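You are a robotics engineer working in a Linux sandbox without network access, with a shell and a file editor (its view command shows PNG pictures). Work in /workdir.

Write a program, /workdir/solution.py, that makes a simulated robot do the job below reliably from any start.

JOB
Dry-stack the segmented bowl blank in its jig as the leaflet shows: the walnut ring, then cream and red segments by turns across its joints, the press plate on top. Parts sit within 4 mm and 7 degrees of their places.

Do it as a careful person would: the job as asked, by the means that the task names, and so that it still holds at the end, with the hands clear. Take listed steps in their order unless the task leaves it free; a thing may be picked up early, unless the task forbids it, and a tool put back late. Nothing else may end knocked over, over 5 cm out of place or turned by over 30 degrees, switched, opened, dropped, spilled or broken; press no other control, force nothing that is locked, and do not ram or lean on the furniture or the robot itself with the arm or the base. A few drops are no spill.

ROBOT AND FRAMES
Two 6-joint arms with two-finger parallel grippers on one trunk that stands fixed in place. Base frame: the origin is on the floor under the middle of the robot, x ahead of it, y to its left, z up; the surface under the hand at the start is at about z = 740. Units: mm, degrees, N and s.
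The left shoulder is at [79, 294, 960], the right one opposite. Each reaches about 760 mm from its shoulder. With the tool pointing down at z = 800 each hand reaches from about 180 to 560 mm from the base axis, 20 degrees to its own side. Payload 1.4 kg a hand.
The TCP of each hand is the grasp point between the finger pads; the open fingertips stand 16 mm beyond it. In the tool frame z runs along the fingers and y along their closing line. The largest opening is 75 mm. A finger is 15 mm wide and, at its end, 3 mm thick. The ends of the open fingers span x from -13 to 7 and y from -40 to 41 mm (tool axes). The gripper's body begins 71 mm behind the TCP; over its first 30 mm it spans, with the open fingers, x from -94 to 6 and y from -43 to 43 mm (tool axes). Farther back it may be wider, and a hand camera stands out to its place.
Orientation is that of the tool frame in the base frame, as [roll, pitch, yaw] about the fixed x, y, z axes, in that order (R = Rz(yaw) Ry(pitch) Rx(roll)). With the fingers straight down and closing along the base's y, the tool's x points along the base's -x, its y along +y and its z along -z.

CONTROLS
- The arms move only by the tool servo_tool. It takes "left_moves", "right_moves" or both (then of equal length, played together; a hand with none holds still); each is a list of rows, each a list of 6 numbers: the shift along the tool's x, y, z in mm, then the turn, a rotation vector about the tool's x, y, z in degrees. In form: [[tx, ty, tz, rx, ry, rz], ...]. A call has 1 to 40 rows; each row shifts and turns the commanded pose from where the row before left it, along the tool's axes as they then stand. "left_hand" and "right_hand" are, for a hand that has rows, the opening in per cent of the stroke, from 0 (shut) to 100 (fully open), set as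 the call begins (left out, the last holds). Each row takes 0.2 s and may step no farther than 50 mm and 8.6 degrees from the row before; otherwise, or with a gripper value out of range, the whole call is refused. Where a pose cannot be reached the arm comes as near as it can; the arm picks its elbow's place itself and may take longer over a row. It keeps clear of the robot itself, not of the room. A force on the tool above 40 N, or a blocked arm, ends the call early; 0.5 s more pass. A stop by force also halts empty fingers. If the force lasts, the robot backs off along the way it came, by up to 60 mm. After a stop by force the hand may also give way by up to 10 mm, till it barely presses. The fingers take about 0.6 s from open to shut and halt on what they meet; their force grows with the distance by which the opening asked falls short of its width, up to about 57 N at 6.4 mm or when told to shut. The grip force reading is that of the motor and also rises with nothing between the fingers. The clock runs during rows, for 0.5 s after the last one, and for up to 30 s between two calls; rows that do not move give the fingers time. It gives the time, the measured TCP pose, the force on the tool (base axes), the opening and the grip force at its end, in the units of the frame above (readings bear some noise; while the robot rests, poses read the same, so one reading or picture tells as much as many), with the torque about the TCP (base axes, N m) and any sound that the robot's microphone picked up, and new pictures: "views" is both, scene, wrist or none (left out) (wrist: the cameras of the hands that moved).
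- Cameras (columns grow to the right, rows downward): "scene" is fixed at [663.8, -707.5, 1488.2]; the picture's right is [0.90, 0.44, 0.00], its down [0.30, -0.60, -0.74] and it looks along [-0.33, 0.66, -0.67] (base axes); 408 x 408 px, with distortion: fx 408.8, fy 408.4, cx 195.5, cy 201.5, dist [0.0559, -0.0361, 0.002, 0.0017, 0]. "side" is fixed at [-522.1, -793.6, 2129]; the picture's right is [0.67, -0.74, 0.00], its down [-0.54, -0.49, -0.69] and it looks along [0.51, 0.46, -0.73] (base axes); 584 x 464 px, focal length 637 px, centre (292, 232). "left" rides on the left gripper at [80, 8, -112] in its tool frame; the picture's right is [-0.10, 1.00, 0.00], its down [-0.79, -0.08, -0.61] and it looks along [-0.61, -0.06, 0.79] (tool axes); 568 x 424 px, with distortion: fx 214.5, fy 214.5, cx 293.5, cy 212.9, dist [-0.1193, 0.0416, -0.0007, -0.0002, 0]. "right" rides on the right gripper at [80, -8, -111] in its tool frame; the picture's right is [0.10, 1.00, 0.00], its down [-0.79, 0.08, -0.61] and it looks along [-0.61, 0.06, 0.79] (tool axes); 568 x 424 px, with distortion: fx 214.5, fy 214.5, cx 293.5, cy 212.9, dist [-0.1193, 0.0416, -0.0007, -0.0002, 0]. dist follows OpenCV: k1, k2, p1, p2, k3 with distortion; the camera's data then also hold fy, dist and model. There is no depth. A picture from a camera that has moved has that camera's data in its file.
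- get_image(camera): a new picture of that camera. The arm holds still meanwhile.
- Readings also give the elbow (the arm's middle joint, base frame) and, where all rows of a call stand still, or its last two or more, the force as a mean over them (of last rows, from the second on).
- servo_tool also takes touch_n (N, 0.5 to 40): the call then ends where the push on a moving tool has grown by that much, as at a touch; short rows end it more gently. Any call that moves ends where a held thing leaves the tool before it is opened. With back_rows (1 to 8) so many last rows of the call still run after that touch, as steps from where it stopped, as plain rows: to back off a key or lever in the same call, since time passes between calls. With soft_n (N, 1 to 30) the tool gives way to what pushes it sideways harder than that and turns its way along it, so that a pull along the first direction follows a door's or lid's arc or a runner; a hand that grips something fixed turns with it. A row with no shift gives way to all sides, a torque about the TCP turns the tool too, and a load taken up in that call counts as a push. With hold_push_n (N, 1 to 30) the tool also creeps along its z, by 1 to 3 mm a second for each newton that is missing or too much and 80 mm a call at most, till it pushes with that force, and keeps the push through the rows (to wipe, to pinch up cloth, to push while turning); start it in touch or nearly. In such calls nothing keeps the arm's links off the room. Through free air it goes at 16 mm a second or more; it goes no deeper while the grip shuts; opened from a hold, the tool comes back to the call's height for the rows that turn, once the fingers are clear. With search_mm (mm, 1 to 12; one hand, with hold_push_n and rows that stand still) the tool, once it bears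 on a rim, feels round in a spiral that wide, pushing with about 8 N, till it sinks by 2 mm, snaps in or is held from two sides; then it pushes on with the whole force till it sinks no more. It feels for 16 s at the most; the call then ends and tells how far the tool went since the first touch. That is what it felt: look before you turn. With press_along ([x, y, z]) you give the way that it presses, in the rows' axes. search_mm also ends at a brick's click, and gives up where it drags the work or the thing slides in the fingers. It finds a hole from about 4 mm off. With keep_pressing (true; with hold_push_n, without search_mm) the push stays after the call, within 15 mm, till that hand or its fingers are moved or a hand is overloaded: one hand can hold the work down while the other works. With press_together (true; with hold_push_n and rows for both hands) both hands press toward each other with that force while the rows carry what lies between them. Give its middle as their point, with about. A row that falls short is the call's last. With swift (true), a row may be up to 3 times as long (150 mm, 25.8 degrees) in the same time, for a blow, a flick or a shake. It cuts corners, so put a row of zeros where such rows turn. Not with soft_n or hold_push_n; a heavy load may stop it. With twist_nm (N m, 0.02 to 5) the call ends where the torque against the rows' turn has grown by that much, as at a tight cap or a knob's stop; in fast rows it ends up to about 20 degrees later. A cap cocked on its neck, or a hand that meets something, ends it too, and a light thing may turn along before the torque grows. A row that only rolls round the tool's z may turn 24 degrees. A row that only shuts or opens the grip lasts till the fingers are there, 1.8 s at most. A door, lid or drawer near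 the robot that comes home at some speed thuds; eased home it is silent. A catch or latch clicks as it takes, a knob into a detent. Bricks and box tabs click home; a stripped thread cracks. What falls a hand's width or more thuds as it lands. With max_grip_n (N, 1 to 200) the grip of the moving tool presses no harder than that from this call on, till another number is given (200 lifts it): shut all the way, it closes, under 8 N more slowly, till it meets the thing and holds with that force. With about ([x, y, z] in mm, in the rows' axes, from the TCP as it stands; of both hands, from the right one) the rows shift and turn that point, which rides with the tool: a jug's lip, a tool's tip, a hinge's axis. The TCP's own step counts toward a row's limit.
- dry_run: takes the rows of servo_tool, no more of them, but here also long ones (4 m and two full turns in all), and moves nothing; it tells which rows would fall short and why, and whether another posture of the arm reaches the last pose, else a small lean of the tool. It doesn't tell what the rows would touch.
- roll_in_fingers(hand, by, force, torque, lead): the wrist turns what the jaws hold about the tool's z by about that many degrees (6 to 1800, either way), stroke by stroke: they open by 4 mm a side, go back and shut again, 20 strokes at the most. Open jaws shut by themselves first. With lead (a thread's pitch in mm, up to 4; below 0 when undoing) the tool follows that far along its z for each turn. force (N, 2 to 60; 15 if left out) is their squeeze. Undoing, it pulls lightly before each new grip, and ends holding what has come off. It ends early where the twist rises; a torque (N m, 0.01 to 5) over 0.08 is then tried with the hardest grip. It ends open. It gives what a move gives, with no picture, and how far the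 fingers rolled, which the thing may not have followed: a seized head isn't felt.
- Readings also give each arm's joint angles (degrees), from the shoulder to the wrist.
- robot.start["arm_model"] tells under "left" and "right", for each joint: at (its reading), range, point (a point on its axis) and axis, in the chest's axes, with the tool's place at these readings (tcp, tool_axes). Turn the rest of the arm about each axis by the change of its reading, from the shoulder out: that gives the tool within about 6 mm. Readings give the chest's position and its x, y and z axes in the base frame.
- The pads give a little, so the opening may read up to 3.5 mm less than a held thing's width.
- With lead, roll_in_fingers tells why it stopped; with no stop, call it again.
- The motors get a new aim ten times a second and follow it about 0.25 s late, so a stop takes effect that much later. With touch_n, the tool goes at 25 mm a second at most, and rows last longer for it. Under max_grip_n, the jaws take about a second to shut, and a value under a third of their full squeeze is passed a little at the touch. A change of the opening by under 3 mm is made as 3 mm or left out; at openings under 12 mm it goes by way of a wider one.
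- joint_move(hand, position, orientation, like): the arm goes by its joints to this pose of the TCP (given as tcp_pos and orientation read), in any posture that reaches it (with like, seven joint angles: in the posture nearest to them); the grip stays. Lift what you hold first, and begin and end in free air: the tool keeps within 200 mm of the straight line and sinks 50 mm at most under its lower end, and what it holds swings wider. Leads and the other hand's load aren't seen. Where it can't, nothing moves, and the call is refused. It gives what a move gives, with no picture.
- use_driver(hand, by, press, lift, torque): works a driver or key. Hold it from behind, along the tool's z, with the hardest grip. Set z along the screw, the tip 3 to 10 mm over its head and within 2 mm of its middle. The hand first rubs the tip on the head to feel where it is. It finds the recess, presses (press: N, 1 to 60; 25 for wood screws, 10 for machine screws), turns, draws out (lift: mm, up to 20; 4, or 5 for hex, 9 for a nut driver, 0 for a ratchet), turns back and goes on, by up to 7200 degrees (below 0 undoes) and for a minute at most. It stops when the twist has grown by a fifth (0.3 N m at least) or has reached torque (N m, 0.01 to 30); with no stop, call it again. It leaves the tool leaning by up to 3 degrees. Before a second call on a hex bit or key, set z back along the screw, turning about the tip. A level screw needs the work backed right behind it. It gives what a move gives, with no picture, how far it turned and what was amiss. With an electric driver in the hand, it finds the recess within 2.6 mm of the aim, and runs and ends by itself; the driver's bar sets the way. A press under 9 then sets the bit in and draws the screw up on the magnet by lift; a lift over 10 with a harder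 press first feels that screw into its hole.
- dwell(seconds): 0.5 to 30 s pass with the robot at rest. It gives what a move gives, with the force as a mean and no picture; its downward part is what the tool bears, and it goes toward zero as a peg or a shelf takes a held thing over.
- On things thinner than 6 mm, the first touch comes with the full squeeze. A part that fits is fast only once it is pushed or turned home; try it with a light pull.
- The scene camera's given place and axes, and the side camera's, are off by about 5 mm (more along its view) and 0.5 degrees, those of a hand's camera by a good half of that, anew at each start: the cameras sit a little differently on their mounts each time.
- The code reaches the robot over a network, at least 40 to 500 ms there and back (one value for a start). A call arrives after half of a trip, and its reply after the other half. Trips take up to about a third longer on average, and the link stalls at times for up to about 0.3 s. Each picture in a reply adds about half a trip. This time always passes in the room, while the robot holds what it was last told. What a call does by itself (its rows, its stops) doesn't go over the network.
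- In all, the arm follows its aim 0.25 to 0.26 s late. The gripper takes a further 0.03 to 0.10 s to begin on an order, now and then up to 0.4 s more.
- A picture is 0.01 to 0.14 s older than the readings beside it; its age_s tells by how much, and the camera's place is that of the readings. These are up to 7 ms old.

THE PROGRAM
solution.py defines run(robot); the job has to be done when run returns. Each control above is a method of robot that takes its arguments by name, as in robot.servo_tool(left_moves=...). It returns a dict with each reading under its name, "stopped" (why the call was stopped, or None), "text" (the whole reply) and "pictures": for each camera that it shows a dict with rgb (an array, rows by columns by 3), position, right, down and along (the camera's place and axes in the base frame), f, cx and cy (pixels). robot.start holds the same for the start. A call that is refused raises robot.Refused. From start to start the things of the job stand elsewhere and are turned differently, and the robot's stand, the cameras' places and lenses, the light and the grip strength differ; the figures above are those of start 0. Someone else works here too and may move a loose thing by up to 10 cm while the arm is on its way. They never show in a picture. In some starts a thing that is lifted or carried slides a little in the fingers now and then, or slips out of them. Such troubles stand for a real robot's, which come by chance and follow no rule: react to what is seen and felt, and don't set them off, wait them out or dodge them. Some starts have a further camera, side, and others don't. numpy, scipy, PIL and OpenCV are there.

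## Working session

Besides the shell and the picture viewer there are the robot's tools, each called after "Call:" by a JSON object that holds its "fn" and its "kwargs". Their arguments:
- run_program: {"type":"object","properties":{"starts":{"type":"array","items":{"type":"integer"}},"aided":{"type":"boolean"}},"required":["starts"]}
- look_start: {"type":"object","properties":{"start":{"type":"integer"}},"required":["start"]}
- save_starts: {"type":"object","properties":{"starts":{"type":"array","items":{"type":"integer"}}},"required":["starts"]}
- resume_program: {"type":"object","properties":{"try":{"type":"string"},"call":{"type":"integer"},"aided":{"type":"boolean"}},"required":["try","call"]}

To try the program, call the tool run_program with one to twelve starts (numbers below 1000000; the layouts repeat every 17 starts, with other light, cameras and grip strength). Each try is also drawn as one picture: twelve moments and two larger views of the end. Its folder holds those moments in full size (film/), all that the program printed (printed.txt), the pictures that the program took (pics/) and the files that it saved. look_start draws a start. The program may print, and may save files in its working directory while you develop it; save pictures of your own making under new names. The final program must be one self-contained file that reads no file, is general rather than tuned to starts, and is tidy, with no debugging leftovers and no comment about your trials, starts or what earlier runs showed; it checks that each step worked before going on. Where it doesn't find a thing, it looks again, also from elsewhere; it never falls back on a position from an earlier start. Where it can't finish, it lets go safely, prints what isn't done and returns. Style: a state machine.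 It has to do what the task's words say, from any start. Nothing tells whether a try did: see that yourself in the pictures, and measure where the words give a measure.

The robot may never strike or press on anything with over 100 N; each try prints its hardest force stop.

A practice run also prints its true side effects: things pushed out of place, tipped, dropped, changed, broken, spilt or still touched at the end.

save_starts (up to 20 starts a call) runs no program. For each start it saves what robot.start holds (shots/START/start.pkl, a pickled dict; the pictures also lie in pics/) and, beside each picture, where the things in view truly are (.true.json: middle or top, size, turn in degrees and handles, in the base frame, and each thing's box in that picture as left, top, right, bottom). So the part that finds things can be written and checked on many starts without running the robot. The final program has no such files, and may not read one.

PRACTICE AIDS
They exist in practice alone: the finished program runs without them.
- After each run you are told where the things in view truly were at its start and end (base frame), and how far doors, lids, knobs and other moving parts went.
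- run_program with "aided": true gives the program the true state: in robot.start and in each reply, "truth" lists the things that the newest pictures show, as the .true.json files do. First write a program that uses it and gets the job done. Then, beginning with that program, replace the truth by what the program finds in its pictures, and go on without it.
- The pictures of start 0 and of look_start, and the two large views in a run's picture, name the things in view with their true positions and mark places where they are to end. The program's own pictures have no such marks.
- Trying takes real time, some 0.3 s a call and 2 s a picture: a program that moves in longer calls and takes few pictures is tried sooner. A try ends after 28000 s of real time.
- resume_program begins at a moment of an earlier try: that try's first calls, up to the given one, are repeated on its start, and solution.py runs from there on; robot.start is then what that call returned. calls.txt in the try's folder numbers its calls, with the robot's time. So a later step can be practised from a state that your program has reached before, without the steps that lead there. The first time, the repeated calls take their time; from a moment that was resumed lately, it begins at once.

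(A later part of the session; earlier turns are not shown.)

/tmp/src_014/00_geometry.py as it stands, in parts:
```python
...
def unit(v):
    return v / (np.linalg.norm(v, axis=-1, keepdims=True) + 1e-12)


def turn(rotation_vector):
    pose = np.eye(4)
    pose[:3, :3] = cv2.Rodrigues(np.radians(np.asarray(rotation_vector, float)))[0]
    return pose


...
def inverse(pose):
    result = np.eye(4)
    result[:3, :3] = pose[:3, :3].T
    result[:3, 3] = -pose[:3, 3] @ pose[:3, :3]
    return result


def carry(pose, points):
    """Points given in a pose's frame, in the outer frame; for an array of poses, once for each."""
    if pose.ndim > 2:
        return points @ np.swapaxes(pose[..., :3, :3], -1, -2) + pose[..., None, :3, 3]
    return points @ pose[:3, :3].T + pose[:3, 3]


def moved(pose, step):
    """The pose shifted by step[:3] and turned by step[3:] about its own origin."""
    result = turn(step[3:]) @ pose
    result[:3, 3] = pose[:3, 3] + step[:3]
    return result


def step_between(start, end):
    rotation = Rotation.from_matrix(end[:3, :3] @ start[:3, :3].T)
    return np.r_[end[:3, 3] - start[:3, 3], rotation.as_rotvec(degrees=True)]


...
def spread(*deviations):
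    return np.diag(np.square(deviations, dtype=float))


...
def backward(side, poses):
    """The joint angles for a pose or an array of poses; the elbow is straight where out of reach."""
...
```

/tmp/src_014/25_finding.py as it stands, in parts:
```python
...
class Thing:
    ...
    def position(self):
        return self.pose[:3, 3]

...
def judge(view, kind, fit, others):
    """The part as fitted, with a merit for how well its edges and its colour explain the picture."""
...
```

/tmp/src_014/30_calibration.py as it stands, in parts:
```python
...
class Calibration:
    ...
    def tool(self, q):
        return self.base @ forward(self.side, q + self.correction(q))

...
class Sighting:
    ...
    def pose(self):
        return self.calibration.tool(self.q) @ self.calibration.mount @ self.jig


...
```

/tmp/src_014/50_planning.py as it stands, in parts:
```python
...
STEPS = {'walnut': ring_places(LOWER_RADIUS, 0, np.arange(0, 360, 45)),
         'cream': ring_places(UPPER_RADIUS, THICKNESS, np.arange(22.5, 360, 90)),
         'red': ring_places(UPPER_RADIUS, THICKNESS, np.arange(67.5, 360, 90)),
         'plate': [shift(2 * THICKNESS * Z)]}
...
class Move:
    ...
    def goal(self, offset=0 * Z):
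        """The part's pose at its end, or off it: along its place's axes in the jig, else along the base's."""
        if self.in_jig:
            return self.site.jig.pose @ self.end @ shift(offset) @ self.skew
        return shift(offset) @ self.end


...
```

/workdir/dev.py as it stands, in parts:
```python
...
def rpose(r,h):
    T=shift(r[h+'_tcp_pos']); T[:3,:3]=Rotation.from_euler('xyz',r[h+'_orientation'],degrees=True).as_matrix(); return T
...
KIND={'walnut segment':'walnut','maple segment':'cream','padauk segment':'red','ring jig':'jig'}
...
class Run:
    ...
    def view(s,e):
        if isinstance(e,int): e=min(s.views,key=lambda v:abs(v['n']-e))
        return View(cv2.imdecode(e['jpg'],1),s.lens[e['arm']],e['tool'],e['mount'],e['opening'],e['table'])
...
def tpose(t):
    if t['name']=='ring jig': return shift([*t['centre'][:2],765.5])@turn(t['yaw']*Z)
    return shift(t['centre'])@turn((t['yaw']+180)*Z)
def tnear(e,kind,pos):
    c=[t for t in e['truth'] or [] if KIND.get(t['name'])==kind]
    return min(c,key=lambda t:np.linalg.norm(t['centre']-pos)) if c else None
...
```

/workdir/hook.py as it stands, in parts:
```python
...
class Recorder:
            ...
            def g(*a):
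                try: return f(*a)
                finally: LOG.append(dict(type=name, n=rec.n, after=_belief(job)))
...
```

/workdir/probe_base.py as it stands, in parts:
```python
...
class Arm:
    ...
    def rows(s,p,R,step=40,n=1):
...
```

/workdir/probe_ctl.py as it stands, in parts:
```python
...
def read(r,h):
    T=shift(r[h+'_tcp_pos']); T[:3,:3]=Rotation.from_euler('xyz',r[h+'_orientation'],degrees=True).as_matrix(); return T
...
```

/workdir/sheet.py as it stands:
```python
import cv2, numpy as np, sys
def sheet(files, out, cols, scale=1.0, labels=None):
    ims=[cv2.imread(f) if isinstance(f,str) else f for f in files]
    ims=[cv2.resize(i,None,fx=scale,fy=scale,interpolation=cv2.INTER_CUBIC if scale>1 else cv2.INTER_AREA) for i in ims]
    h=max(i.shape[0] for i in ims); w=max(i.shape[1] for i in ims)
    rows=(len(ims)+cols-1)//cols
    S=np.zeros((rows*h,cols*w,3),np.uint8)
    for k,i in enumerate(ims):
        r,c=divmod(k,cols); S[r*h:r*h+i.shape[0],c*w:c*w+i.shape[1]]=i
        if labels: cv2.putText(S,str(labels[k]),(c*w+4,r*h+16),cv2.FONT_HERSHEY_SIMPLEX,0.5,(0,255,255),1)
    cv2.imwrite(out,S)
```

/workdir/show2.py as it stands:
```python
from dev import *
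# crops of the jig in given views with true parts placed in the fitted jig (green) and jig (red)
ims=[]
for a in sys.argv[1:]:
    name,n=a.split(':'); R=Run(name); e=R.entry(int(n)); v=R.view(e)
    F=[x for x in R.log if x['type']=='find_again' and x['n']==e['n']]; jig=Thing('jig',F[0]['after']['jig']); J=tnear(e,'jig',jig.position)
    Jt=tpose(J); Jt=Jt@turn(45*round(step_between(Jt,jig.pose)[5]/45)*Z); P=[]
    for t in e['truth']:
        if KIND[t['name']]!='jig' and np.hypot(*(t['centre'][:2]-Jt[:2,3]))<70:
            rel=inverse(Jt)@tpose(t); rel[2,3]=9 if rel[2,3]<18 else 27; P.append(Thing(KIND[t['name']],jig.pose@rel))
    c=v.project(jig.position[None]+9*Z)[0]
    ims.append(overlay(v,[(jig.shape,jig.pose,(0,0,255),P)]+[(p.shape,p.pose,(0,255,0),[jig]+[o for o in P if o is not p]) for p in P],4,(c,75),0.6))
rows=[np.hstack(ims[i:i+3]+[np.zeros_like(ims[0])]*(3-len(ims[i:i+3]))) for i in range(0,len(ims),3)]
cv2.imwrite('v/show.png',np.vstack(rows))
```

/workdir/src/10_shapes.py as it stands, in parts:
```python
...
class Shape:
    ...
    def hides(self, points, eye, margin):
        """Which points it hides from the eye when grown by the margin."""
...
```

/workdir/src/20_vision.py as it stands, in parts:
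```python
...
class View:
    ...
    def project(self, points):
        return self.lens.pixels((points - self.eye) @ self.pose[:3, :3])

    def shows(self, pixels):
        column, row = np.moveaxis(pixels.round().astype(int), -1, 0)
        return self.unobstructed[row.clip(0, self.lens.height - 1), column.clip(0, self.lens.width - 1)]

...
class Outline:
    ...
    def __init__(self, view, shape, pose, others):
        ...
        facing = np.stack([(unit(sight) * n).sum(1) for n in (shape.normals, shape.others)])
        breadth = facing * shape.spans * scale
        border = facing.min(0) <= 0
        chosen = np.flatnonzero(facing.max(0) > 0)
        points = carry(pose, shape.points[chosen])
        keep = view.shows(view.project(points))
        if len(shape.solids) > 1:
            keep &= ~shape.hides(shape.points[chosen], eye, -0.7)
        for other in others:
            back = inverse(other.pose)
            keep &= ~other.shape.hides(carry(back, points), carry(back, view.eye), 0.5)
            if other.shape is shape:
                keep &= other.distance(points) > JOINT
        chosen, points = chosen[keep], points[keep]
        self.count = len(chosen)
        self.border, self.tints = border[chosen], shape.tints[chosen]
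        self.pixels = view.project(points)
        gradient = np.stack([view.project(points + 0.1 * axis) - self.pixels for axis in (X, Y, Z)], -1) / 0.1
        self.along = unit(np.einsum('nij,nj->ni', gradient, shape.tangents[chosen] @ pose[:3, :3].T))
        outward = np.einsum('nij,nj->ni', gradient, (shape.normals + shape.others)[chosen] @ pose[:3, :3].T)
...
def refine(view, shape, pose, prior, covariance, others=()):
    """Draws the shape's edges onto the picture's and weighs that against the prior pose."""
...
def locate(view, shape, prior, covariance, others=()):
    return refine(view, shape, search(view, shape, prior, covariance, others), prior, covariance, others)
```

View /workdir/v/show.png

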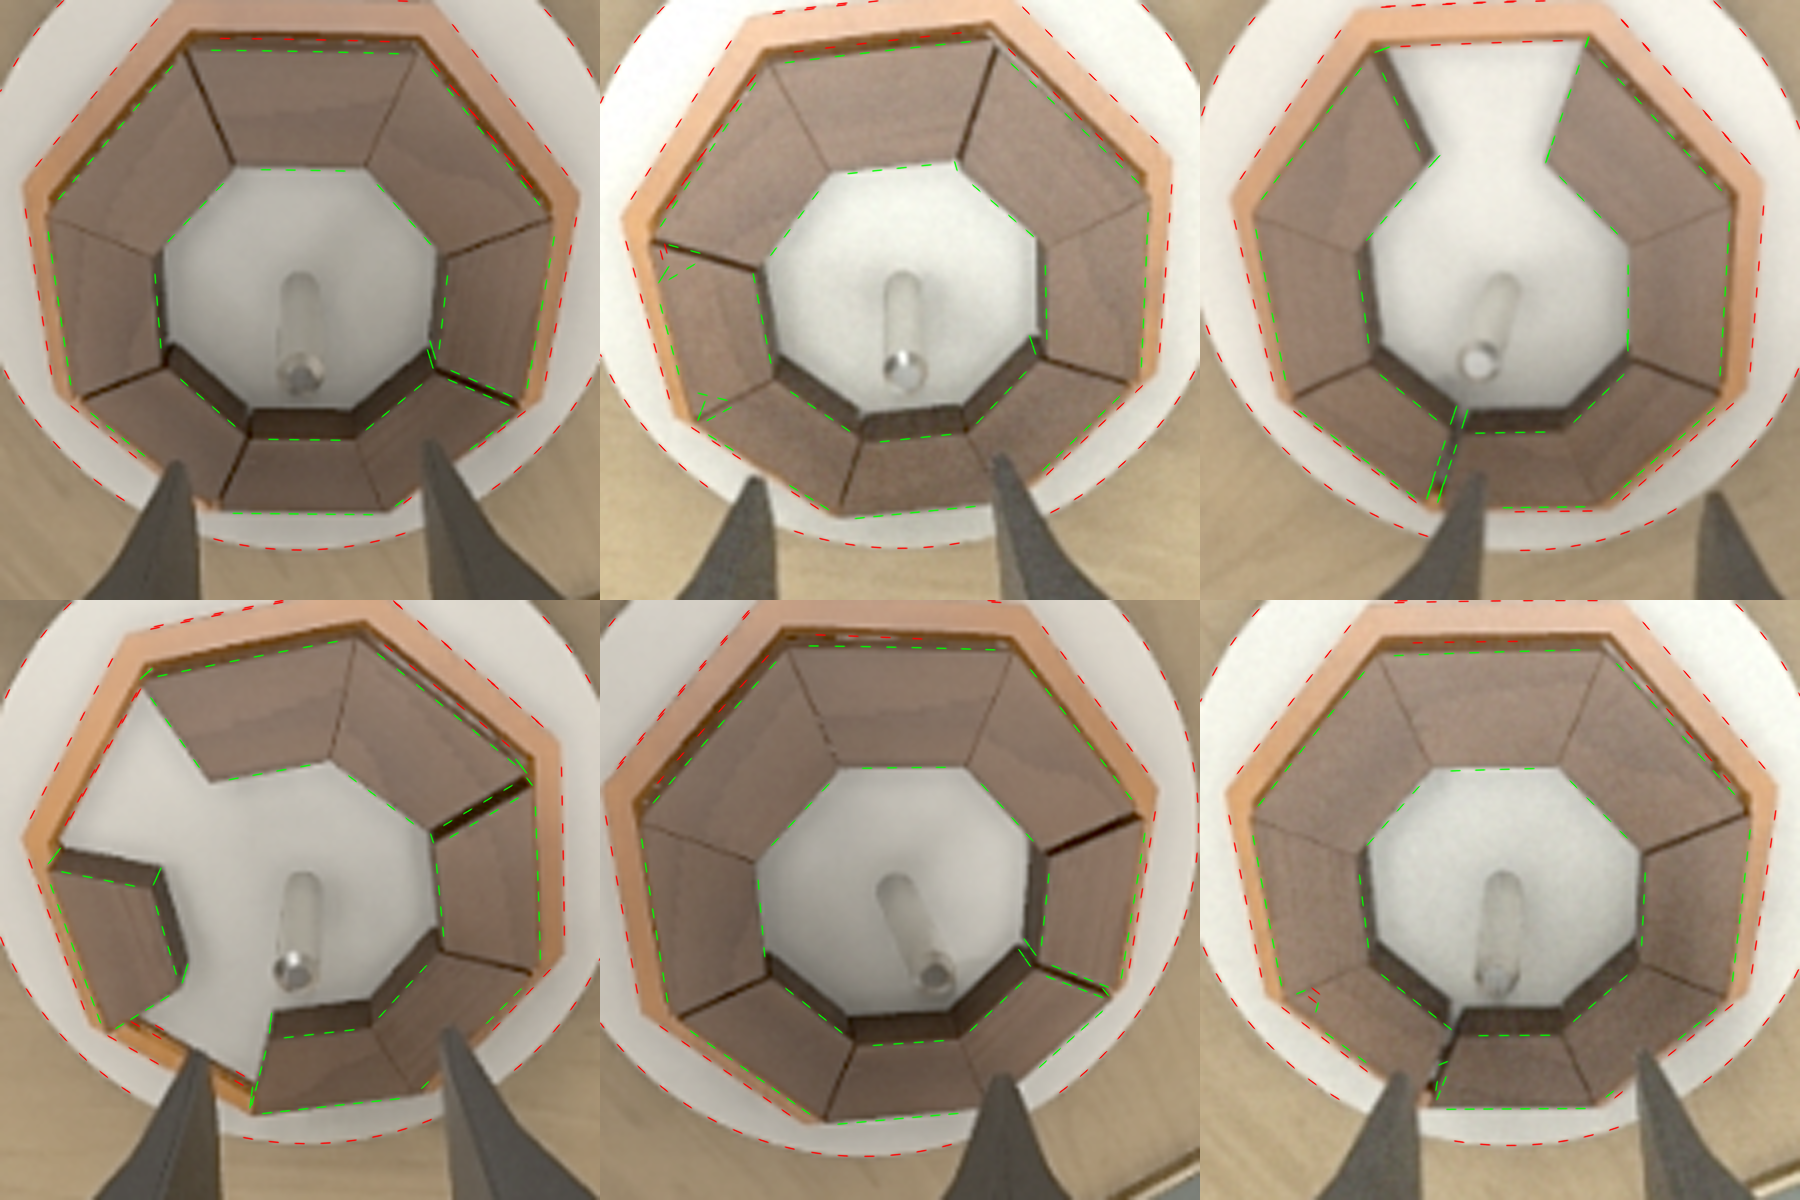

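```bash
cd /workdir; python - <<'EOF'
p='src/20_vision.py'; s=open(p).read()
s=s.replace("""        for other in others:
            back = inverse(other.pose)
            keep &= ~other.shape.hides(carry(back, points), carry(back, view.eye), 0.5)
""","""        afloat = points + 2 * unit(view.eye - points)
        for other in others:
            back = inverse(other.pose)
            keep &= ~other.shape.hides(carry(back, afloat), carry(back, view.eye), 0.5)
""")
open(p,'w').write(s)
EOF
time python chk3.py 14 014_start0 014_start1 014_start12 014_start15 011_start0
```

```text
1440
merit pct [0.   0.55 0.71 0.85 0.9 ]
support [0.   0.57 0.78 0.95 1.  ] count [ 3.   11.39 12.   18.  ]
err sd [0.59 0.57 0.1  0.61] mean [ 0.05  0.23 -0.04 -0.08] max [2.48 4.5  0.65 2.93]
014_start1 442 approach walnut [ 0.    0.    3.   -0.53 -0.2  -0.    0.27 46.57 -0.06]
014_start15 768 approach walnut [ 0.    0.    7.   -0.15 -0.49  0.    1.02 46.37  1.27]
014_start15 875 survey walnut [ 0.43  0.45 22.    2.48  2.98  0.2  -0.06 33.31 32.61]
014_start12 654 inspect walnut [ 0.5   0.5  16.    0.02  1.88  0.14 -0.07 33.82 32.44]
014_start0 409 inspect walnut [  0.5    0.56  20.     1.17   2.03   0.02   0.14 -45.09   1.73]
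014_start0 698 inspect walnut [  0.52   0.53  17.     0.13   2.39   0.1   -0.14 -46.83  -0.91]
014_start0 881 inspect walnut [ 0.52  0.54 17.   -1.21  2.74  0.14  0.04 33.53 32.43]
014_start12 585 verify walnut [  0.53   0.54  28.    -1.75   3.54   0.17   1.01 -46.24   1.78]
014_start15 1052 inspect walnut [ 0.53  0.57 23.    1.51  4.34  0.13 -0.8  -1.27 46.37]
014_start12 820 survey walnut [  0.53   0.55  16.     1.12   3.07   0.08  -1.08 -33.3   31.75]
014_start0 1181 inspect walnut [  0.54   0.56  23.    -1.03   4.5    0.15  -0.   -32.43  33.53]
014_start1 371 inspect walnut [ 0.54  0.54 16.    0.55  0.65  0.04 -0.76 46.57 -0.06]
014_start15 725 survey walnut [ 0.54  0.56 18.   -1.03  0.68  0.08 -0.21 46.37  1.27]
014_start1 938 approach walnut [  0.54   0.65  24.     0.58  -0.    -0.11   0.02 -31.86 -33.91]
real	0m45.999s
user	0m45.029s
sys	0m0.891s
```

```bash
cd /workdir; python show2.py 014_start15:875 014_start12:654 014_start0:409 014_start0:698 014_start12:585 014_start15:1052
```

```text
(no output)
```

View /workdir/v/show.png

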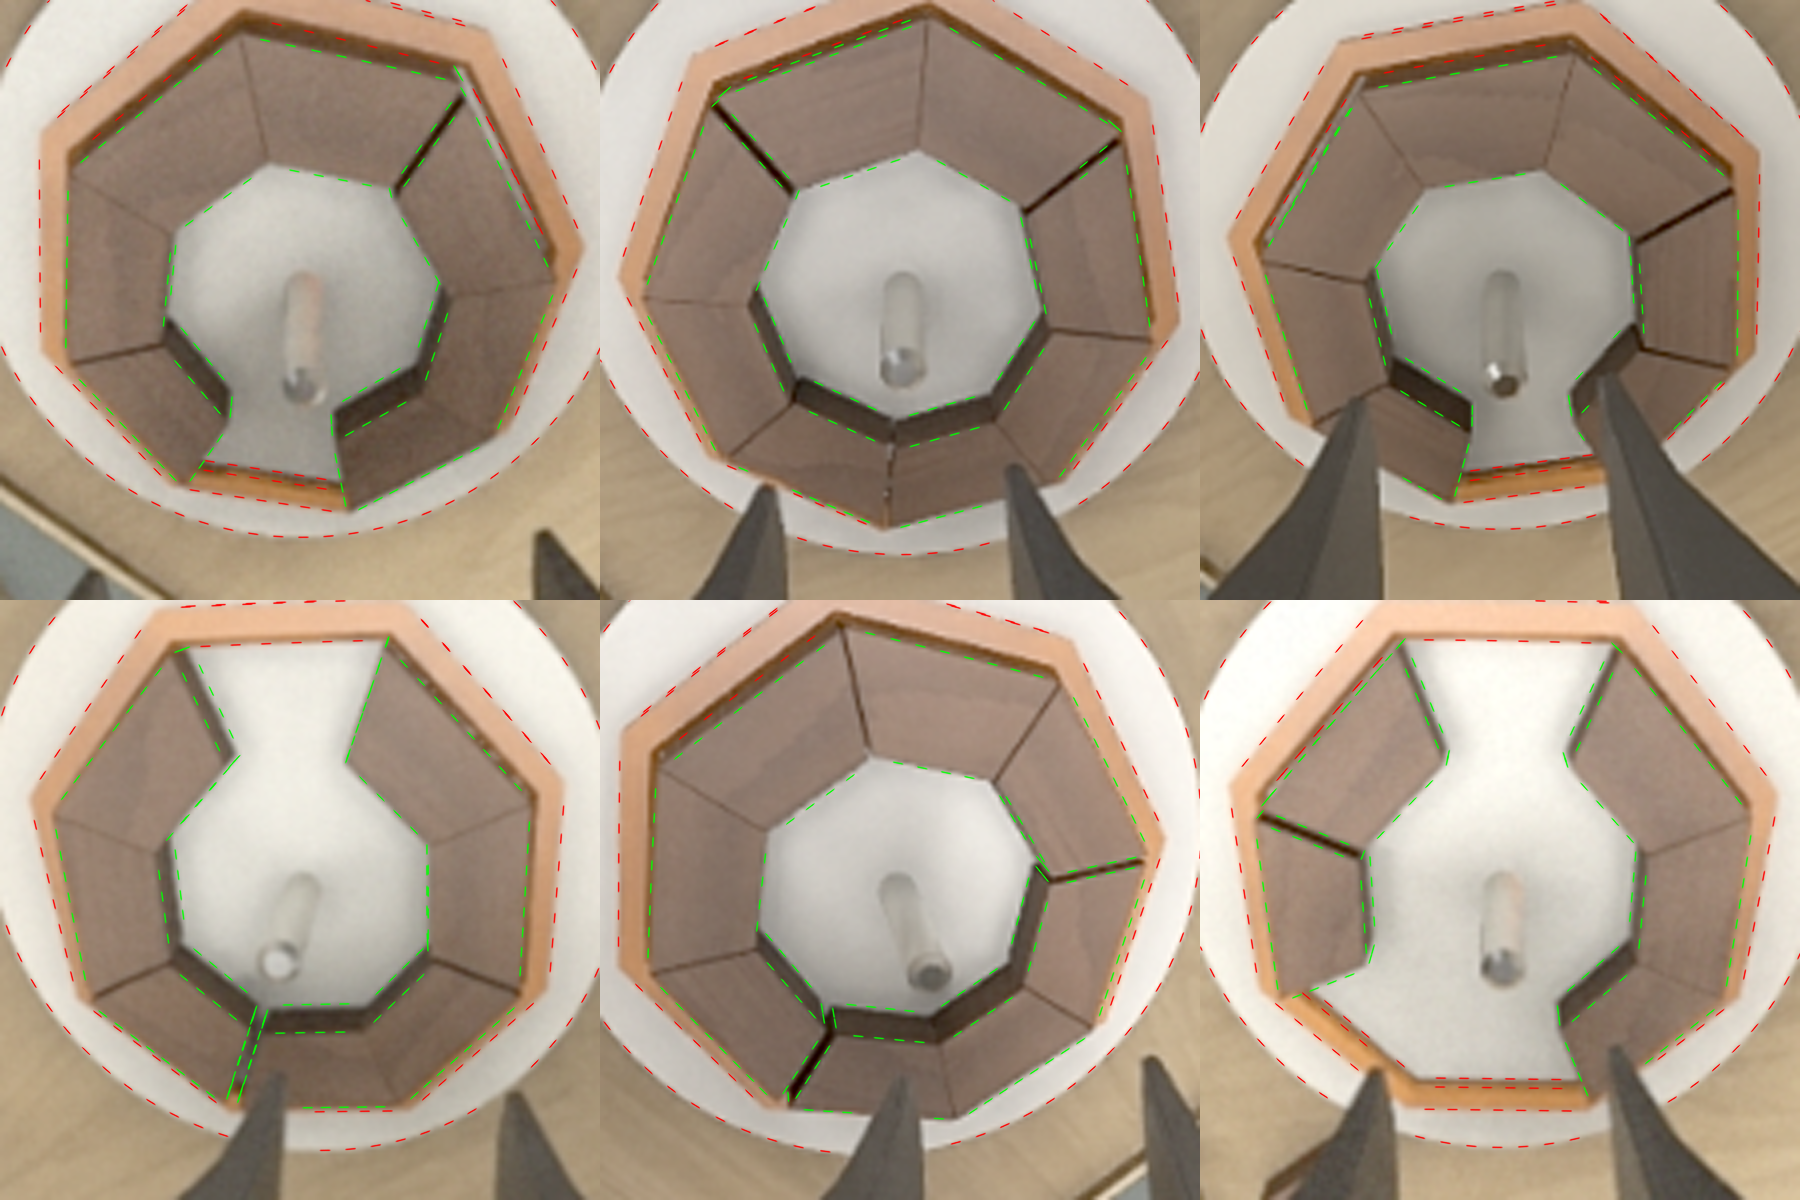

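```bash
cd /workdir; cat > chk3.py <<'EOF'
from dev import *
# level fits of parts on the jig from near-truth priors; usage: N noise runs...
rng=np.random.default_rng(0); rows=[]; sd=float(sys.argv[2])
for name in sys.argv[3:]:
    R=Run(name)
    for e in R.views:
        if not e['truth'] or e['state'] not in('inspect','verify','survey'): continue
        F=[x for x in R.log if x['type']=='find_again' and x['n']==e['n']]
        if not F or F[0]['after']['jig'] is None: continue
        jig=Thing('jig',F[0]['after']['jig']); J=tnear(e,'jig',jig.position)
        if J is None: continue
        v=R.view(e)
        if np.hypot(*(v.tool[:2,3]-jig.position[:2]))>90: continue
        Jt=tpose(J); Jt=Jt@turn(45*round(step_between(Jt,jig.pose)[5]/45)*Z); P=[]
        for t in e['truth']:
            if KIND[t['name']]!='jig' and np.hypot(*(t['centre'][:2]-Jt[:2,3]))<70 and t.get('tilt',0)<3:
                rel=inverse(Jt)@tpose(t); rel[2,3]=9 if rel[2,3]<18 else 27; P.append((KIND[t['name']],jig.pose@rel))
        N=[Thing(k,moved(T,np.r_[rng.normal(0,.5,2),0,0,0,rng.normal(0,.7)])) for k,T in P]
        for (k,T),p in zip(P,N):
            if v.shows(v.project(p.corners)).mean()<=0.8: continue
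            others=[jig]+[o for o in N if o is not p]; pr=moved(p.pose,np.r_[rng.normal(0,sd,2),0,0,0,rng.normal(0,1.5*sd)])
            D=spread(1.3,1.3,.4,.4,.4,2)
            fs=[refine(v,p.shape,pr,pr,D,others),locate(v,p.shape,pr,D,others),locate(v,p.shape,pr,spread(4,4,.4,.4,.4,6),others)]
            gs=[judge(v,k,f,others) for f in fs]; i=int(np.argmax([g.merit-c for g,c in zip(gs,(0,.05,.12))])); g,f=gs[i],fs[i]
            m=step_between(np.eye(4),inverse(T)@g.pose)
            rows.append((name,e['n'],e['state'],k,g.merit,f.support,f.count,*m[[0,1,2,5]],*(inverse(jig.pose)@T)[:2,3],i))
A=np.array([r[4:] for r in rows]); print(len(A),np.bincount(A[:,-1].astype(int))); print('merit pct',np.percentile(A[:,0],[0,1,5,25,50])); print('support',np.percentile(A[:,1],[0,1,5,25,50]),'count',np.percentile(A[:,2],[0,1,5,50]))
print('err sd',A[:,3:7].std(0),'mean',A[:,3:7].mean(0),'max',np.abs(A[:,3:7]).max(0))
for r in sorted(rows,key=lambda r:r[4])[:int(sys.argv[1])]: print(*r[:4],np.array(r[4:]))
for r in sorted(rows,key=lambda r:-abs(r[8]))[:int(sys.argv[1])]: print(*r[:4],np.array(r[4:]))
EOF
python chk3.py 5 0 014_start0 014_start1 014_start12 014_start15 011_start0 & python chk3.py 3 2.5 014_start0 014_start1 014_start12 014_start15 011_start0 > /tmp/b.txt; wait; cat /tmp/b.txt
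```

```text
861 [825  33   3]
merit pct [0.45 0.64 0.75 0.85 0.89]
support [0.56 0.7  0.82 0.95 1.  ] count [ 8. 12. 12. 18.]
err sd [0.5  0.38 0.08 0.63] mean [ 0.    0.19 -0.03 -0.07] max [1.64 2.65 0.31 3.31]
011_start0 411 inspect walnut [  0.45   0.65   9.    -0.68   0.71   0.01   0.41 -46.31   1.02   0.  ]
014_start12 654 inspect walnut [ 0.54  0.56 16.   -0.63  0.02 -0.04  0.3  33.82 32.44  0.  ]
014_start15 725 survey walnut [ 0.55  0.56 16.   -0.57  0.69  0.02 -0.32 46.37  1.27  0.  ]
014_start0 826 survey walnut [  0.6    0.61  18.    -0.1    0.73   0.03  -0.23  32.68 -32.57   0.  ]
014_start0 341 inspect walnut [  0.62   0.66  12.    -0.14   0.37   0.03   1.27 -34.24 -31.2    0.  ]
014_start15 809 inspect walnut [  0.88   0.93  24.    -0.67   2.65   0.09  -0.12 -33.46 -31.62   1.  ]
014_start12 654 inspect walnut [  0.73   0.76  14.     0.44   1.41   0.04   0.01 -31.75 -33.3    0.  ]
014_start15 701 inspect walnut [  0.68   0.83  18.     0.32   1.36   0.08  -0.67 -46.53  -0.28   0.  ]
014_start0 463 survey walnut [ 0.93  0.96 16.    0.46  1.34  0.15  0.45 33.28 31.46  0.  ]
014_start12 807 survey walnut [ 0.95  0.96 24.   -0.34  1.3  -0.    1.82 29.11 28.1   1.  ]
861 [484 283  94]
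merit pct [0.38 0.54 0.63 0.81 0.88]
support [0.45 0.57 0.71 0.9  0.98] count [ 8. 12. 12. 20.]
err sd [1.72 0.57 0.13 1.23] mean [-0.04  0.25 -0.03 -0.07] max [8.28 7.28 0.64 9.99]
011_start0 411 inspect walnut [  0.38   0.54  13.    -3.1   -0.12  -0.05   1.53 -46.31   1.02   1.  ]
014_start12 470 survey walnut [  0.41   0.52  24.     6.    -0.24  -0.05  -0.24 -32.75 -33.37   0.  ]
014_start0 881 inspect walnut [  0.43   0.45  23.    -6.61   3.02  -0.11  -0.01 -46.31   1.02   0.  ]
014_start12 416 survey walnut [  0.43   0.57  24.     6.36   7.28   0.01   1.44   0.22 -46.1    0.  ]
014_start15 1052 inspect walnut [ 0.53  0.57 23.    1.72  4.38  0.08 -0.71 -1.27 46.37  0.  ]
014_start0 1233 inspect walnut [  0.54   0.59  22.     7.06   4.28  -0.11  -0.2  -32.43  33.53   0.  ]
```

```bash
cd /workdir; for s in 12 15 1; do echo == $s; grep -v '^ *$' runs/014_start$s/printed.txt | grep -v 'recover\|set_aside' | sed 's/  */ /g; s/ [0-9]*s [0-9]*c//' | cut -c1-105 | head -32; done; cat > chk4.py <<'EOF'
from dev import *
# true state of the load after each inspect
for name in sys.argv[1:]:
    R=Run(name); out=[]
    for e in R.views:
        if e['state']!='inspect' or not e['truth']: continue
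        J=[t for t in e['truth'] if t['name']=='ring jig']
        if not J: continue
        Jt=tpose(J[0]); w=[]
        for t in e['truth']:
            k=KIND[t['name']]
            if k!='jig' and np.hypot(*(t['centre'][:2]-Jt[:2,3]))<90:
                places=STEPS['walnut'] if k=='walnut' else STEPS['cream']+STEPS['red']
                m=min((step_between(pl,inverse(Jt)@tpose(t)) for pl in places),key=lambda m:np.linalg.norm(m[:3]))
                w.append([np.hypot(*m[:2]),abs(m[2]),t['tilt'],abs(m[5])])
        if w: w=np.max(w,0); out.append(f"{e['n']}:{w[0]:.1f}/{w[1]:.0f}/{w[2]:.0f}/{w[3]:.0f}")
    print(name,*out)
EOF
python chk4.py 014_start0 014_start12 014_start15 014_start1
```

```text
== 12
[29] calibrate 
[54] survey [('walnut', 8), ('cream', 4), ('red', 4), ('plate', 1)] merit 0.90
[54] plan walnut [343.7 316.5 758.6] tilt 1 left cost 1.1 lean 0 -> jig [ 0. -45.9 9. ]
[84] inspect miss [ 0.3 0.8 -0.2 -0.1 -0. -0.6]
[84] plan walnut [414.2 347.9 758.6] tilt 1 left cost 1.1 lean 0 -> jig [-32.5 -32.5 9. ]
[117] inspect miss [ 0.8 0.4 -0. -0. 0. -1.3]
[117] plan walnut [220.3 477.8 758.6] tilt 0 left cost 1.1 lean 0 -> jig [-45.9 0. 9. ]
[151] inspect miss [ 0.4 -0.7 -0. -0. 0. -0.3]
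[151] plan walnut [296. 504. 758.6] tilt 0 left cost 1.1 lean 0 -> jig [ 32.5 -32.5 9. ]
[177] inspect miss [-1.2 -2.5 -0.1 -0. 0.1 0.6]
[177] plan walnut [345.2 65.5 775.1] tilt 0 left cost 2.2 lean 10 -> jig [45.9 -0. 9. ]
[205] inspect miss [-1.3 -1.4 -0.1 -0. 0.1 0.5]
[205] plan walnut [277.6 323.6 758.6] tilt 0 left cost 1.1 lean 0 -> jig [-32.5 32.5 9. ]
[231] inspect miss [ 0.8 -1.3 -0. -0. 0. -0.1]
[231] plan walnut [231.6 397.8 758.6] tilt 1 left cost 1.1 lean 0 -> jig [ 32.5 -32.5 9. ]
[255] inspect miss [-0. -0.3 -0. 0. 0.1 -0.7]
[255] plan walnut [286.6 413.7 758.6] tilt 1 left cost 1.4 lean 10 -> jig [32.5 32.5 9. ]
[287] inspect miss [-0.9 0.6 -0. -0. -0. 0.2]
[287] plan walnut [217.5 330.9 758.6] tilt 1 left cost 4.6 lean 0 -> jig [-0. 45.9 9. ]
[317] inspect miss [-0.5 0.9 0.1 0. -0.1 0.2]
[317] plan walnut [351.9 128.8 775.4] tilt 0 left cost 1.5 lean 0 -> jig [32.5 32.5 9. ]
[346] inspect miss [-0.4 1. 0. -0. -0. -0.2]
[348] verify walnut worst [ 3.9 4.4 26.7 1.6]
[348] plan walnut [265.2 98.5 775.7] tilt 0 right cost 1.0 lean 0 -> spot [250. -14. 749.6]
[369] plan walnut [349.5 124.9 771.3] tilt 26 left cost 14.9 lean 40 -> spot [379. -11. 749.6]
approach: the walnut part is not where it was
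[425] survey [('walnut', 8), ('cream', 4), ('red', 4), ('plate', 1)] merit 0.91
[425] plan walnut [312.8 49.5 773.2] tilt 18 left cost 5.0 lean 10 -> jig [-45.9 0. 9. ]
[429] plan walnut [302.2 51.2 777.8] tilt 26 left cost 3.6 lean 20 -> jig [-45.9 0. 9. ]
[433] plan walnut [247.6 -13.5 749.6] tilt 0 right cost 1.8 lean 0 -> jig [-45.9 -0. 9. ]
[466] inspect miss [-8.7 0.3 1.7 -2.3 21.8 4.2]
inspect: a part in the jig is not where it was
== 15
[28] calibrate 
[53] survey [('walnut', 8), ('cream', 4), ('red', 4), ('plate', 1)] merit 0.85
[53] plan walnut [281.9 551.4 757.4] tilt 1 left cost 1.1 lean 0 -> jig [32.5 32.5 9. ]
[81] inspect miss [ 0.1 -0. -0.1 -0. 0. 1.1]
[81] plan walnut [225.7 527.9 757.4] tilt 0 left cost 1.1 lean 0 -> jig [ 0. 45.9 9. ]
[108] inspect miss [ 1.1 -0.6 -0. 0. -0. 3.4]
[108] plan walnut [288.1 377.5 757.4] tilt 1 left cost 1.1 lean 0 -> jig [-32.5 32.5 9. ]
[138] inspect miss [ 0.1 -2.3 -0. 0. -0. 1.2]
[138] plan walnut [404.6 377.9 757.4] tilt 0 left cost 1.1 lean 0 -> jig [-45.9 -0. 9. ]
[167] inspect miss [-0.1 0.7 0.1 0. 0. 0.4]
[167] plan walnut [337.5 144. 777.1] tilt 24 left cost 2.8 lean 10 -> jig [ 32.5 -32.5 9. ]
[171] plan walnut [341. 143.6 772.5] tilt 0 right cost 2.3 lean 0 -> jig [ 0. -45.9 9. ]
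[200] inspect miss [ 0.3 0.2 0.1 0. 0.1 -0.3]
[200] plan walnut [301.8 446.6 757.4] tilt 1 left cost 1.1 lean 0 -> jig [-32.5 -32.5 9. ]
[231] inspect miss [ 1.1 0.5 -0.1 -0. -0.2 0.9]
[231] plan walnut [346.3 375.6 757.4] tilt 1 left cost 1.1 lean 0 -> jig [-0. 45.9 9. ]
[259] inspect miss [-4. 2.9 12.9 29.3 -0.2 -0.1]
[259] plan walnut [335.1 147.2 787.2] tilt 29 right cost 6.8 lean 20 -> jig [ 0. 45.9 9. ]
[265] plan walnut [341.3 137.8 800.2] tilt 33 left cost 3.4 lean 10 -> jig [45.9 -0. 9. ]
[271] plan walnut [335.2 143.3 779.7] tilt 0 left cost 1.8 lean 0 -> jig [45.9 0. 9. ]
[298] inspect miss [ 1.1 0. 0. 0. -0. -0.5]
[298] plan walnut [220.8 437.9 757.4] tilt 1 left cost 2.2 lean 10 -> jig [ 0. 45.9 9. ]
[329] inspect miss [-0.2 -1.5 -0. -0. 0. -0.3]
[329] plan walnut [364.5 124.8 787.7] tilt 0 left cost 0.3 lean 10 -> spot [442. 22. 748.4]
[346] plan walnut [284.3 102.7 776.9] tilt 16 left cost 1.3 lean 0 -> jig [-45.9 0. 9. ]
[375] inspect miss [-0.4 0.1 0. 0. 0. 0.8]
[375] plan walnut [442.2 24. 748.7] tilt 1 left cost 1.2 lean 0 -> jig [ 32.5 -32.5 9. ]
[406] inspect miss [-0.9 -0.8 0.1 0. -0. 0.1]
[406] plan walnut [341.9 150.8 788.9] tilt 30 right cost 1.6 lean 0 -> jig [ 0. 45.9 9. ]
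[412] plan walnut [339.1 142.9 777.7] tilt 0 left cost 1.1 lean 0 -> jig [32.5 32.5 9. ]
[439] inspect miss [-0.3 1. -0.1 -0. 0. 0.4]
[439] plan walnut [292. 73.1 783.1] tilt 23 right cost 2.9 lean 20 -> jig [-32.5 -32.5 9. ]
== 1
[28] calibrate 
[53] survey [('walnut', 8), ('cream', 4), ('red', 4), ('plate', 1)] merit 0.81
[53] plan walnut [338.9 391.3 758.2] tilt 1 left cost 1.1 lean 0 -> jig [45.9 0. 9. ]
[86] inspect miss [ 0.4 0.8 0. 0. -0. 0.2]
[86] plan walnut [397.2 328.2 758.2] tilt 1 left cost 1.1 lean 0 -> jig [ 32.5 -32.5 9. ]
[124] inspect miss [ 0.8 0.3 -0.1 -0. 0.1 -0.1]
[124] plan walnut [342.9 298.7 758.2] tilt 1 left cost 1.1 lean 0 -> jig [32.5 32.5 9. ]
[157] inspect miss [-0.1 0.7 -0.1 -0. 0. 0.1]
[157] plan walnut [264.3 390.6 758.2] tilt 0 left cost 1.1 lean 0 -> jig [-0. 45.9 9. ]
[191] inspect miss [ 0.2 0.9 -0. -0. -0. -0. ]
[191] plan walnut [416.8 136.8 789.3] tilt 1 left cost 1.1 lean 0 -> jig [32.5 32.5 9. ]
grip: the fingers do not hold the walnut part
[226] survey [('walnut', 8), ('cream', 4), ('red', 4), ('plate', 1)] merit 0.85
[226] plan walnut [275.1 512.4 758.2] tilt 0 left cost 1.7 lean 10 -> jig [-32.5 32.5 9. ]
[250] inspect miss [-1.5 -0. 0.1 -0. -0.1 -0.3]
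[250] plan walnut [371.5 482.2 758.2] tilt 1 left cost 1.1 lean 0 -> jig [-45.9 0. 9. ]
[276] inspect miss [ 0. -0.5 -0. -0. -0. -0.1]
[276] plan walnut [461.2 338.9 758.2] tilt 1 left cost 1.1 lean 0 -> jig [-32.5 -32.5 9. ]
[308] inspect miss [-0.6 1. -0.1 -0.1 0. 0.6]
[308] plan walnut [355.4 89.2 787.2] tilt 0 left cost 1.4 lean 10 -> jig [-45.9 0. 9. ]
grip: the fingers do not hold the walnut part
[341] survey [('walnut', 8), ('cream', 4), ('red', 4), ('plate', 1)] merit 0.81
[341] plan walnut [357.5 85.2 777.3] tilt 1 right cost 1.8 lean 10 -> jig [-45.9 0. 9. ]
[371] inspect miss [ 0.4 1.6 0.1 0.1 -0.2 -0.9]
[371] plan walnut [208.6 309.2 750.6] tilt 91 left cost 3.5 lean 90 -> spot [289. 172. 757.5]
[389] plan walnut [293.5 183.5 747. ] tilt 0 left cost 1.1 lean 0 -> jig [ 0. -45.9 9. ]
[417] inspect miss [ 0.8 0.7 -0.2 -0.1 -0.1 -1.1]
[419] verify walnut worst [ 4.6 6.4 26.3 2.6]
[419] plan walnut [362.6 124.3 781.1] tilt 0 left cost 0.6 lean 0 -> spot [277. 76. 749.2]
[438] plan walnut [387.3 140.4 769.2] tilt 26 left cost 8.7 lean 10 -> jig [ 0. 45.9 9. ]
[442] plan walnut [278.6 79.3 748.2] tilt 0 left cost 1.1 lean 0 -> jig [-32.5 32.5 9. ]
[476] inspect miss [ 0.2 0.7 0. 0. -0. 0.6]
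014_start0 84:1.1/0/0/0 107:2.0/0/0/0 137:1.8/0/0/0 172:1.3/0/0/1 237:2.0/0/0/1 273:1.7/0/0/1 310:1.3/0/0/1 341:2.2/0/0/1 372:1.9/0/0/1 409:1.9/0/0/1 427:1.8/0/0/1 521:2.6/0/0/1 559:2.0/0/0/1 640:4.7/0/0/2 671:2.7/0/0/2 698:2.7/0/0/2 720:2.7/0/0/2 749:2.7/0/0/2 783:2.0/0/0/0 823:2.0/0/0/0 881:2.0/0/0/0 906:2.0/0/0/0 928:2.0/0/0/0 956:1.6/0/0/0 1022:4.9/0/0/4 1080:1.6/0/0/1 1113:1.6/0/0/1 1145:1.6/0/0/0 1181:1.6/0/0/0 1201:1.6/0/0/1 1233:1.9/0/0/1
014_start12 84:0.8/0/0/0 117:0.4/0/0/1 151:1.1/0/0/1 177:2.9/0/0/1 205:1.4/0/0/1 231:1.4/0/0/1 255:1.4/0/0/1 287:1.3/0/0/1 317:1.8/0/0/1 346:1.8/0/0/1 369:1.8/0/0/1 466:1.8/0/0/1 516:1.2/0/0/1 534:1.2/0/0/0 558:1.7/0/0/0 583:1.8/0/0/1 610:1.8/0/0/1 654:1.4/0/0/1 703:2.0/0/0/1 752:2.0/0/0/1 794:2.0/0/0/1 851:4.8/0/0/1 868:4.1/0/0/1 885:1.8/0/0/1 925:1.8/0/0/1
014_start15 81:0.1/0/0/1 108:1.6/0/0/1 138:2.3/0/0/1 167:2.0/0/0/0 200:1.3/0/0/0 231:1.8/0/0/1 259:1.8/0/0/1 298:1.8/0/0/1 329:1.8/0/0/1 346:1.9/0/0/2 375:2.3/0/0/2 406:1.5/0/0/1 439:1.5/0/0/1 469:1.5/0/0/0 493:1.5/0/0/0 545:1.5/0/0/1 583:1.5/0/0/1 642:1.9/0/0/1 701:2.3/0/0/1 781:1.5/0/0/1 809:1.4/0/0/1 830:1.4/0/0/1 871:1.6/0/0/1 978:2.3/0/0/2 1021:2.3/0/0/1 1052:2.3/0/0/1 1099:1.5/0/0/1
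014_start1 86:0.7/0/0/1 124:0.7/0/0/1 157:0.7/0/0/1 191:1.3/0/0/1 250:2.3/0/0/1 276:1.3/0/0/1 308:1.6/0/0/1 371:1.6/0/0/1 389:1.6/0/0/1 417:1.3/0/180/180 438:1.3/0/180/180 476:1.3/0/180/180 503:1.3/0/180/180 522:1.6/0/180/179 546:1.6/0/180/179 606:2.3/0/180/179 634:2.3/0/180/179 686:2.3/0/180/179 716:1.3/0/180/180 751:1.3/0/180/180 823:1.3/0/0/1 863:1.6/0/180/180 934:1.6/0/180/180 983:2.3/0/180/179 1016:2.3/0/180/179
```

```bash
cd /workdir; cat an1.py; python - <<'EOF'
from dev import *
R=Run('014_start1')
for e in R.views:
    for t in e['truth'] or []:
        if 80<t.get('tilt',0)<100: print(t); break
    else: continue
    break
EOF
cat > chk5.py <<'EOF'
from dev import *
# per placement: believed miss (place axes) at last aim, true miss at last aim, believed after settle, after lower, true final
for name in sys.argv[1:]:
    R=Run(name); L=R.log
    for i,s in enumerate(L):
        if s['type']!='state' or s['name']!='fit_segment' or L[i+1:] and next(x for x in L[i+1:] if x['type']=='state')['name']!='release': continue
        j=max(k for k in range(i) if L[k]['type']=='view'); e=L[j]; B=s['after']; goal=B['goal']; cal=R.cal[e['arm']]
        kind=B['parts'][B['part']][0]
        def miss(T,G=goal): return step_between(np.eye(4),inverse(G)@T)
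        def true_miss(e,pos):
            J=tnear(e,'jig',B['jig'][:3,3]); t=tnear(e,kind,pos)
            if J is None or t is None: return np.full(6,np.nan)
            Jt=tpose(J); Jt=Jt@turn(45*round(step_between(Jt,B['jig'])[5]/45)*Z); return miss(tpose(t),Jt@inverse(B['jig'])@goal)
        seq=[miss(cal.tool(backward(cal.side,rpose(c['r'],e['arm'])))@B['hold'])[:3] for c in L[j:i] if c['type']=='call']
        nx=next(x for x in L[i:] if x['type']=='view')
        print(s['n'],e['arm'][0],'aim',miss(e['tool']@B['hold'])[:3].round(1),'true',true_miss(e,goal[:3,3]+8*Z)[:3].round(1),'pre',(seq[-2] if len(seq)>1 else miss(e['tool']@B['hold'])[:3]).round(1),'low',seq[-1].round(1),'final',true_miss(nx,goal[:3,3])[:2].round(1))
EOF
python chk5.py 014_start12 014_start15 | sed 's/  */ /g' | head -42
```

```text
from dev import *
R=Run(sys.argv[1]); a,b=int(sys.argv[2]),int(sys.argv[3])
last={}; B=None
for e in R.log:
    if e['type']=='call':
        h=e['kw'].get('hand') or ('left' if 'left_moves' in e['kw'] else 'right')
        if h+'_tcp_pos' not in e['r']: continue
        side=1 if h=='left' else -1
        q=backward(side,rpose(e['r'],h)); T=R.cal[h].tool(q)
        if a<=e['n']<=b:
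            m=step_between(np.eye(4),inverse(B['goal'])@T@B['hold']).round(1) if B and B['hold'] is not None else T[:3,3].round(1)
            print(e['n'],e['state'][:5],len(e['kw'].get(h+'_moves',[])),m,'dq',(q-last.get(h,q)).round(1),'Fz',round(e['r'][h+'_force'][2]),e['r']['stopped'] or '')
        last[h]=q
    elif e['type'] in('take_aim','state'):
        B=e['after']
        if a<=e['n']<=b and e['type']=='take_aim':
            V=R.entry(e['n']); k=B['parts'][B['part']][0]; t=tnear(V,k,(T@B['hold'])[:3,3]); J=tnear(V,'jig',T[:3,3]); s=''
            if t and J:
                J=tpose(J); J=J@turn(-45*round(step_between(B['jig'],J)[5]/45)*Z)
                s=step_between(np.eye(4),inverse(J@inverse(B['jig'])@B['goal'])@tpose(t))[[0,1,2,5]].round(1)
            print('   aim',step_between(np.eye(4),inverse(B['goal'])@T@B['hold']).round(1),'true',s,'q',q.round(0))
{'name': 'walnut segment', 'centre': [210.0, 308.0, 752.0], 'size': [47.0, 24.0, 18.0], 'yaw': -108.0, 'tilt': 90, 'foot_top_z': [740.0, 764.0]}
79 l aim [-0.4 -1.2 7.3] true [ 0.9 -0.7 8.5] pre [-0.4 -1.2 7.3] low [-0.7 0.8 0.7] final [0.8 0.3]
112 l aim [-0.1 0.5 9.7] true [ 1. 1. 11.5] pre [ 0.1 -0.1 8. ] low [ 0.1 0.5 -0.8] final [0.3 0.2]
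146 l aim [-1.5 -0.2 8.3] true [-1.2 0.1 8.5] pre [-0.6 -0.5 8.6] low [-0.4 -0.2 0.2] final [ 0.9 -0.7]
172 l aim [ 1. -0.3 7. ] true [0.3 0.2 7.5] pre [ 1. -0.3 7. ] low [ 0.7 -2.2 -0.2] final [-0.9 -2.7]
200 l aim [ 0.8 -1. 7.1] true [-0.1 -0.8 7.5] pre [-0.2 -0.3 7.3] low [-1. -1. 0.5] final [-1.1 -0.9]
226 l aim [-0. -0.1 8.1] true [-0.3 -0.6 8.5] pre [-0. -0.1 8.1] low [ 0.5 -0.9 0.1] final [ 0.4 -1.2]
250 l aim [ 0. -0.1 7.9] true [0.3 0.2 7.5] pre [ 0. -0.1 7.9] low [ 0.7 -0.5 0.8] final [ 0.4 -1.2]
282 l aim [0. 0.5 7.1] true [-1.1 0.1 7.5] pre [ 0.2 -0. 7.1] low [0.2 0.2 0. ] final [-0.4 0.9]
312 l aim [-0.3 -1.2 8.3] true [-1.1 -0.9 9.5] pre [-0.3 -1.2 8.3] low [0.2 0.4 1. ] final [-0.3 1.2]
341 l aim [-0.5 -0.1 7.9] true [-0.3 -0.6 8.5] pre [-0.5 -0.1 7.9] low [0.3 0.8 0.1] final [-0.4 0.9]
461 r aim [-0.4 0. 9.1] true [-1.2 0.1 10.5] pre [-0.4 0. 9.1] low [-0.4 0.3 -0.5] final [-0.3 1.2]
511 l aim [-0.4 0.6 8.4] true [-2.2 0.1 7.5] pre [-0. 0.1 8.5] low [1. 1.5 1.3] final [-0.2 0.2]
553 l aim [-0.5 -0.5 7. ] true [0.3 0.2 8.5] pre [-0.5 -0.5 7. ] low [-0. -0.4 -0.4] final [0.3 0.2]
578 l aim [0.3 0.6 8.6] true [ 1.8 0.3 10.5] pre [-0.1 -0. 8.9] low [-0.1 1.2 0.4] final [1.8 0.3]
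649 l aim [-0.9 -0.2 8.5] true [-1.2 0.1 8.5] pre [0.1 0.1 8.4] low [ 0.8 -0.4 0.6] final [ 0.9 -0.7]
747 l aim [ 0.3 -0.5 7.6] true [-0.2 0.2 7.5] pre [ 0.3 -0.5 7.6] low [-0.5 -0.3 -0. ] final [-0.2 0.2]
789 r aim [0.2 0. 8.5] true [-1.1 0.1 10.5] pre [0.2 0. 8.5] low [ 1.1 -1.4 0.7] final [ 1.1 -0.5]
920 r aim [-0. -0.7 9. ] true [-0.1 -0.8 8.5] pre [-0. -0.7 9. ] low [-0.4 0.4 0.5] final [-0.2 0.2]
76 l aim [-0.3 0.1 7.3] true [-0.9 0.5 8.5] pre [-0.3 0.1 7.3] low [1.1 0.2 1.3] final [-0.1 -0.1]
103 l aim [0.1 0.2 8.4] true [-1.3 0.5 10.5] pre [0.1 0.2 8.4] low [2.3 0. 0.5] final [ 1. -1.2]
133 l aim [-0.3 0.3 10.5] true [-0.9 0.5 10.5] pre [-0.3 0.3 10.5] low [ 0.3 -1.5 0.8] final [-0.5 -2.3]
162 l aim [-0.6 0.2 9. ] true [-0.1 -0.4 9.5] pre [-0.1 -0.3 8.8] low [-0.4 0.9 0.2] final [-0.3 0.6]
195 r aim [-0.5 0.4 9.2] true [-0.3 0.6 9.5] pre [-0.3 -0.2 9.2] low [-0.1 -0.9 0.1] final [ 0. -1.3]
226 l aim [0.1 0.5 7. ] true [1.3 0.1 9.5] pre [ 0.3 -0.2 7.2] low [-1. 0.5 0.9] final [1.3 0.1]
254 l aim [ 0.6 -0.2 7.7] true [-1.3 0.5 10.5] pre [ 0.6 -0.2 7.7] low [ 2. -1. 0.4] final [-0.1 -0.4]
293 l aim [-0. -0.2 9.4] true [-0.3 0.6 8.5] pre [-0. -0.2 9.4] low [ 0.4 -0.1 0.8] final [ 0.9 -0.2]
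324 l aim [ 0.1 -0.7 6.7] true [-1.1 -0.5 8.5] pre [ 0.1 -0.7 6.7] low [ 0.3 -0.6 -0.2] final [-1. -1.5]
370 l aim [ 0.5 -0.7 8.4] true [-1.1 -0.5 7.5] pre [ 0.4 -0.5 1.8] low [ 0.2 -0.4 1.8] final [-1.1 -0.5]
401 l aim [ 0.2 -0.1 7.7] true [-0.9 0.5 8.5] pre [0.3 0.1 1.4] low [0.2 0.1 1.5] final [-0.7 -0.9]
434 l aim [-0.4 0.3 8.2] true [-0.9 0.5 8.5] pre [-0.4 0.3 8.2] low [ 0.4 0.2 -0.3] final [-0.9 0.5]
464 l aim [ 0.1 -0.4 9.2] true [ 0.7 -0.7 10.5] pre [ 0.1 -0.4 9.2] low [-1.9 0.1 0.1] final [-1.5 -0.3]
540 l aim [-0.2 0. 8.5] true [-1.1 -0.5 10.5] pre [-0.2 0. 8.5] low [-0.4 -0.2 -0.5] final [-1.3 0.5]
578 l aim [ 0.5 -0.3 9.5] true [-0.1 -0.1 8.5] pre [-0.1 -0.1 2. ] low [ 0. -0.2 2. ] final [-0.7 -0.9]
696 l aim [-0. -1.1 7.9] true [-0.7 -0.9 8.5] pre [-0. -1.1 7.9] low [ 1.4 0. -0.1] final [0.5 0.7]
804 l aim [0.1 0.6 6.8] true [0.7 0.8 8.5] pre [-0.1 0.2 6.8] low [0.1 2.1 1.2] final [-0.1 -0.4]
866 l aim [ 0.1 -0.8 8.1] true [-0.1 -0.4 8.5] pre [ 0.1 -0.8 8.1] low [ 1.4 -0.1 -0. ] final [ 1. -1.2]
1047 l aim [-0.4 -0.8 7.3] true [-1.1 -0.5 7.5] pre [-0.4 -0.8 7.3] low [-0.8 0.5 0.3] final [-1.3 0.5]
1094 r aim [0.3 1. 6.8] true [1.1 1.5 7.5] pre [-0.4 -0.5 8.1] low [-0.4 -0.1 0.3] final [-0.1 -0.1]
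```

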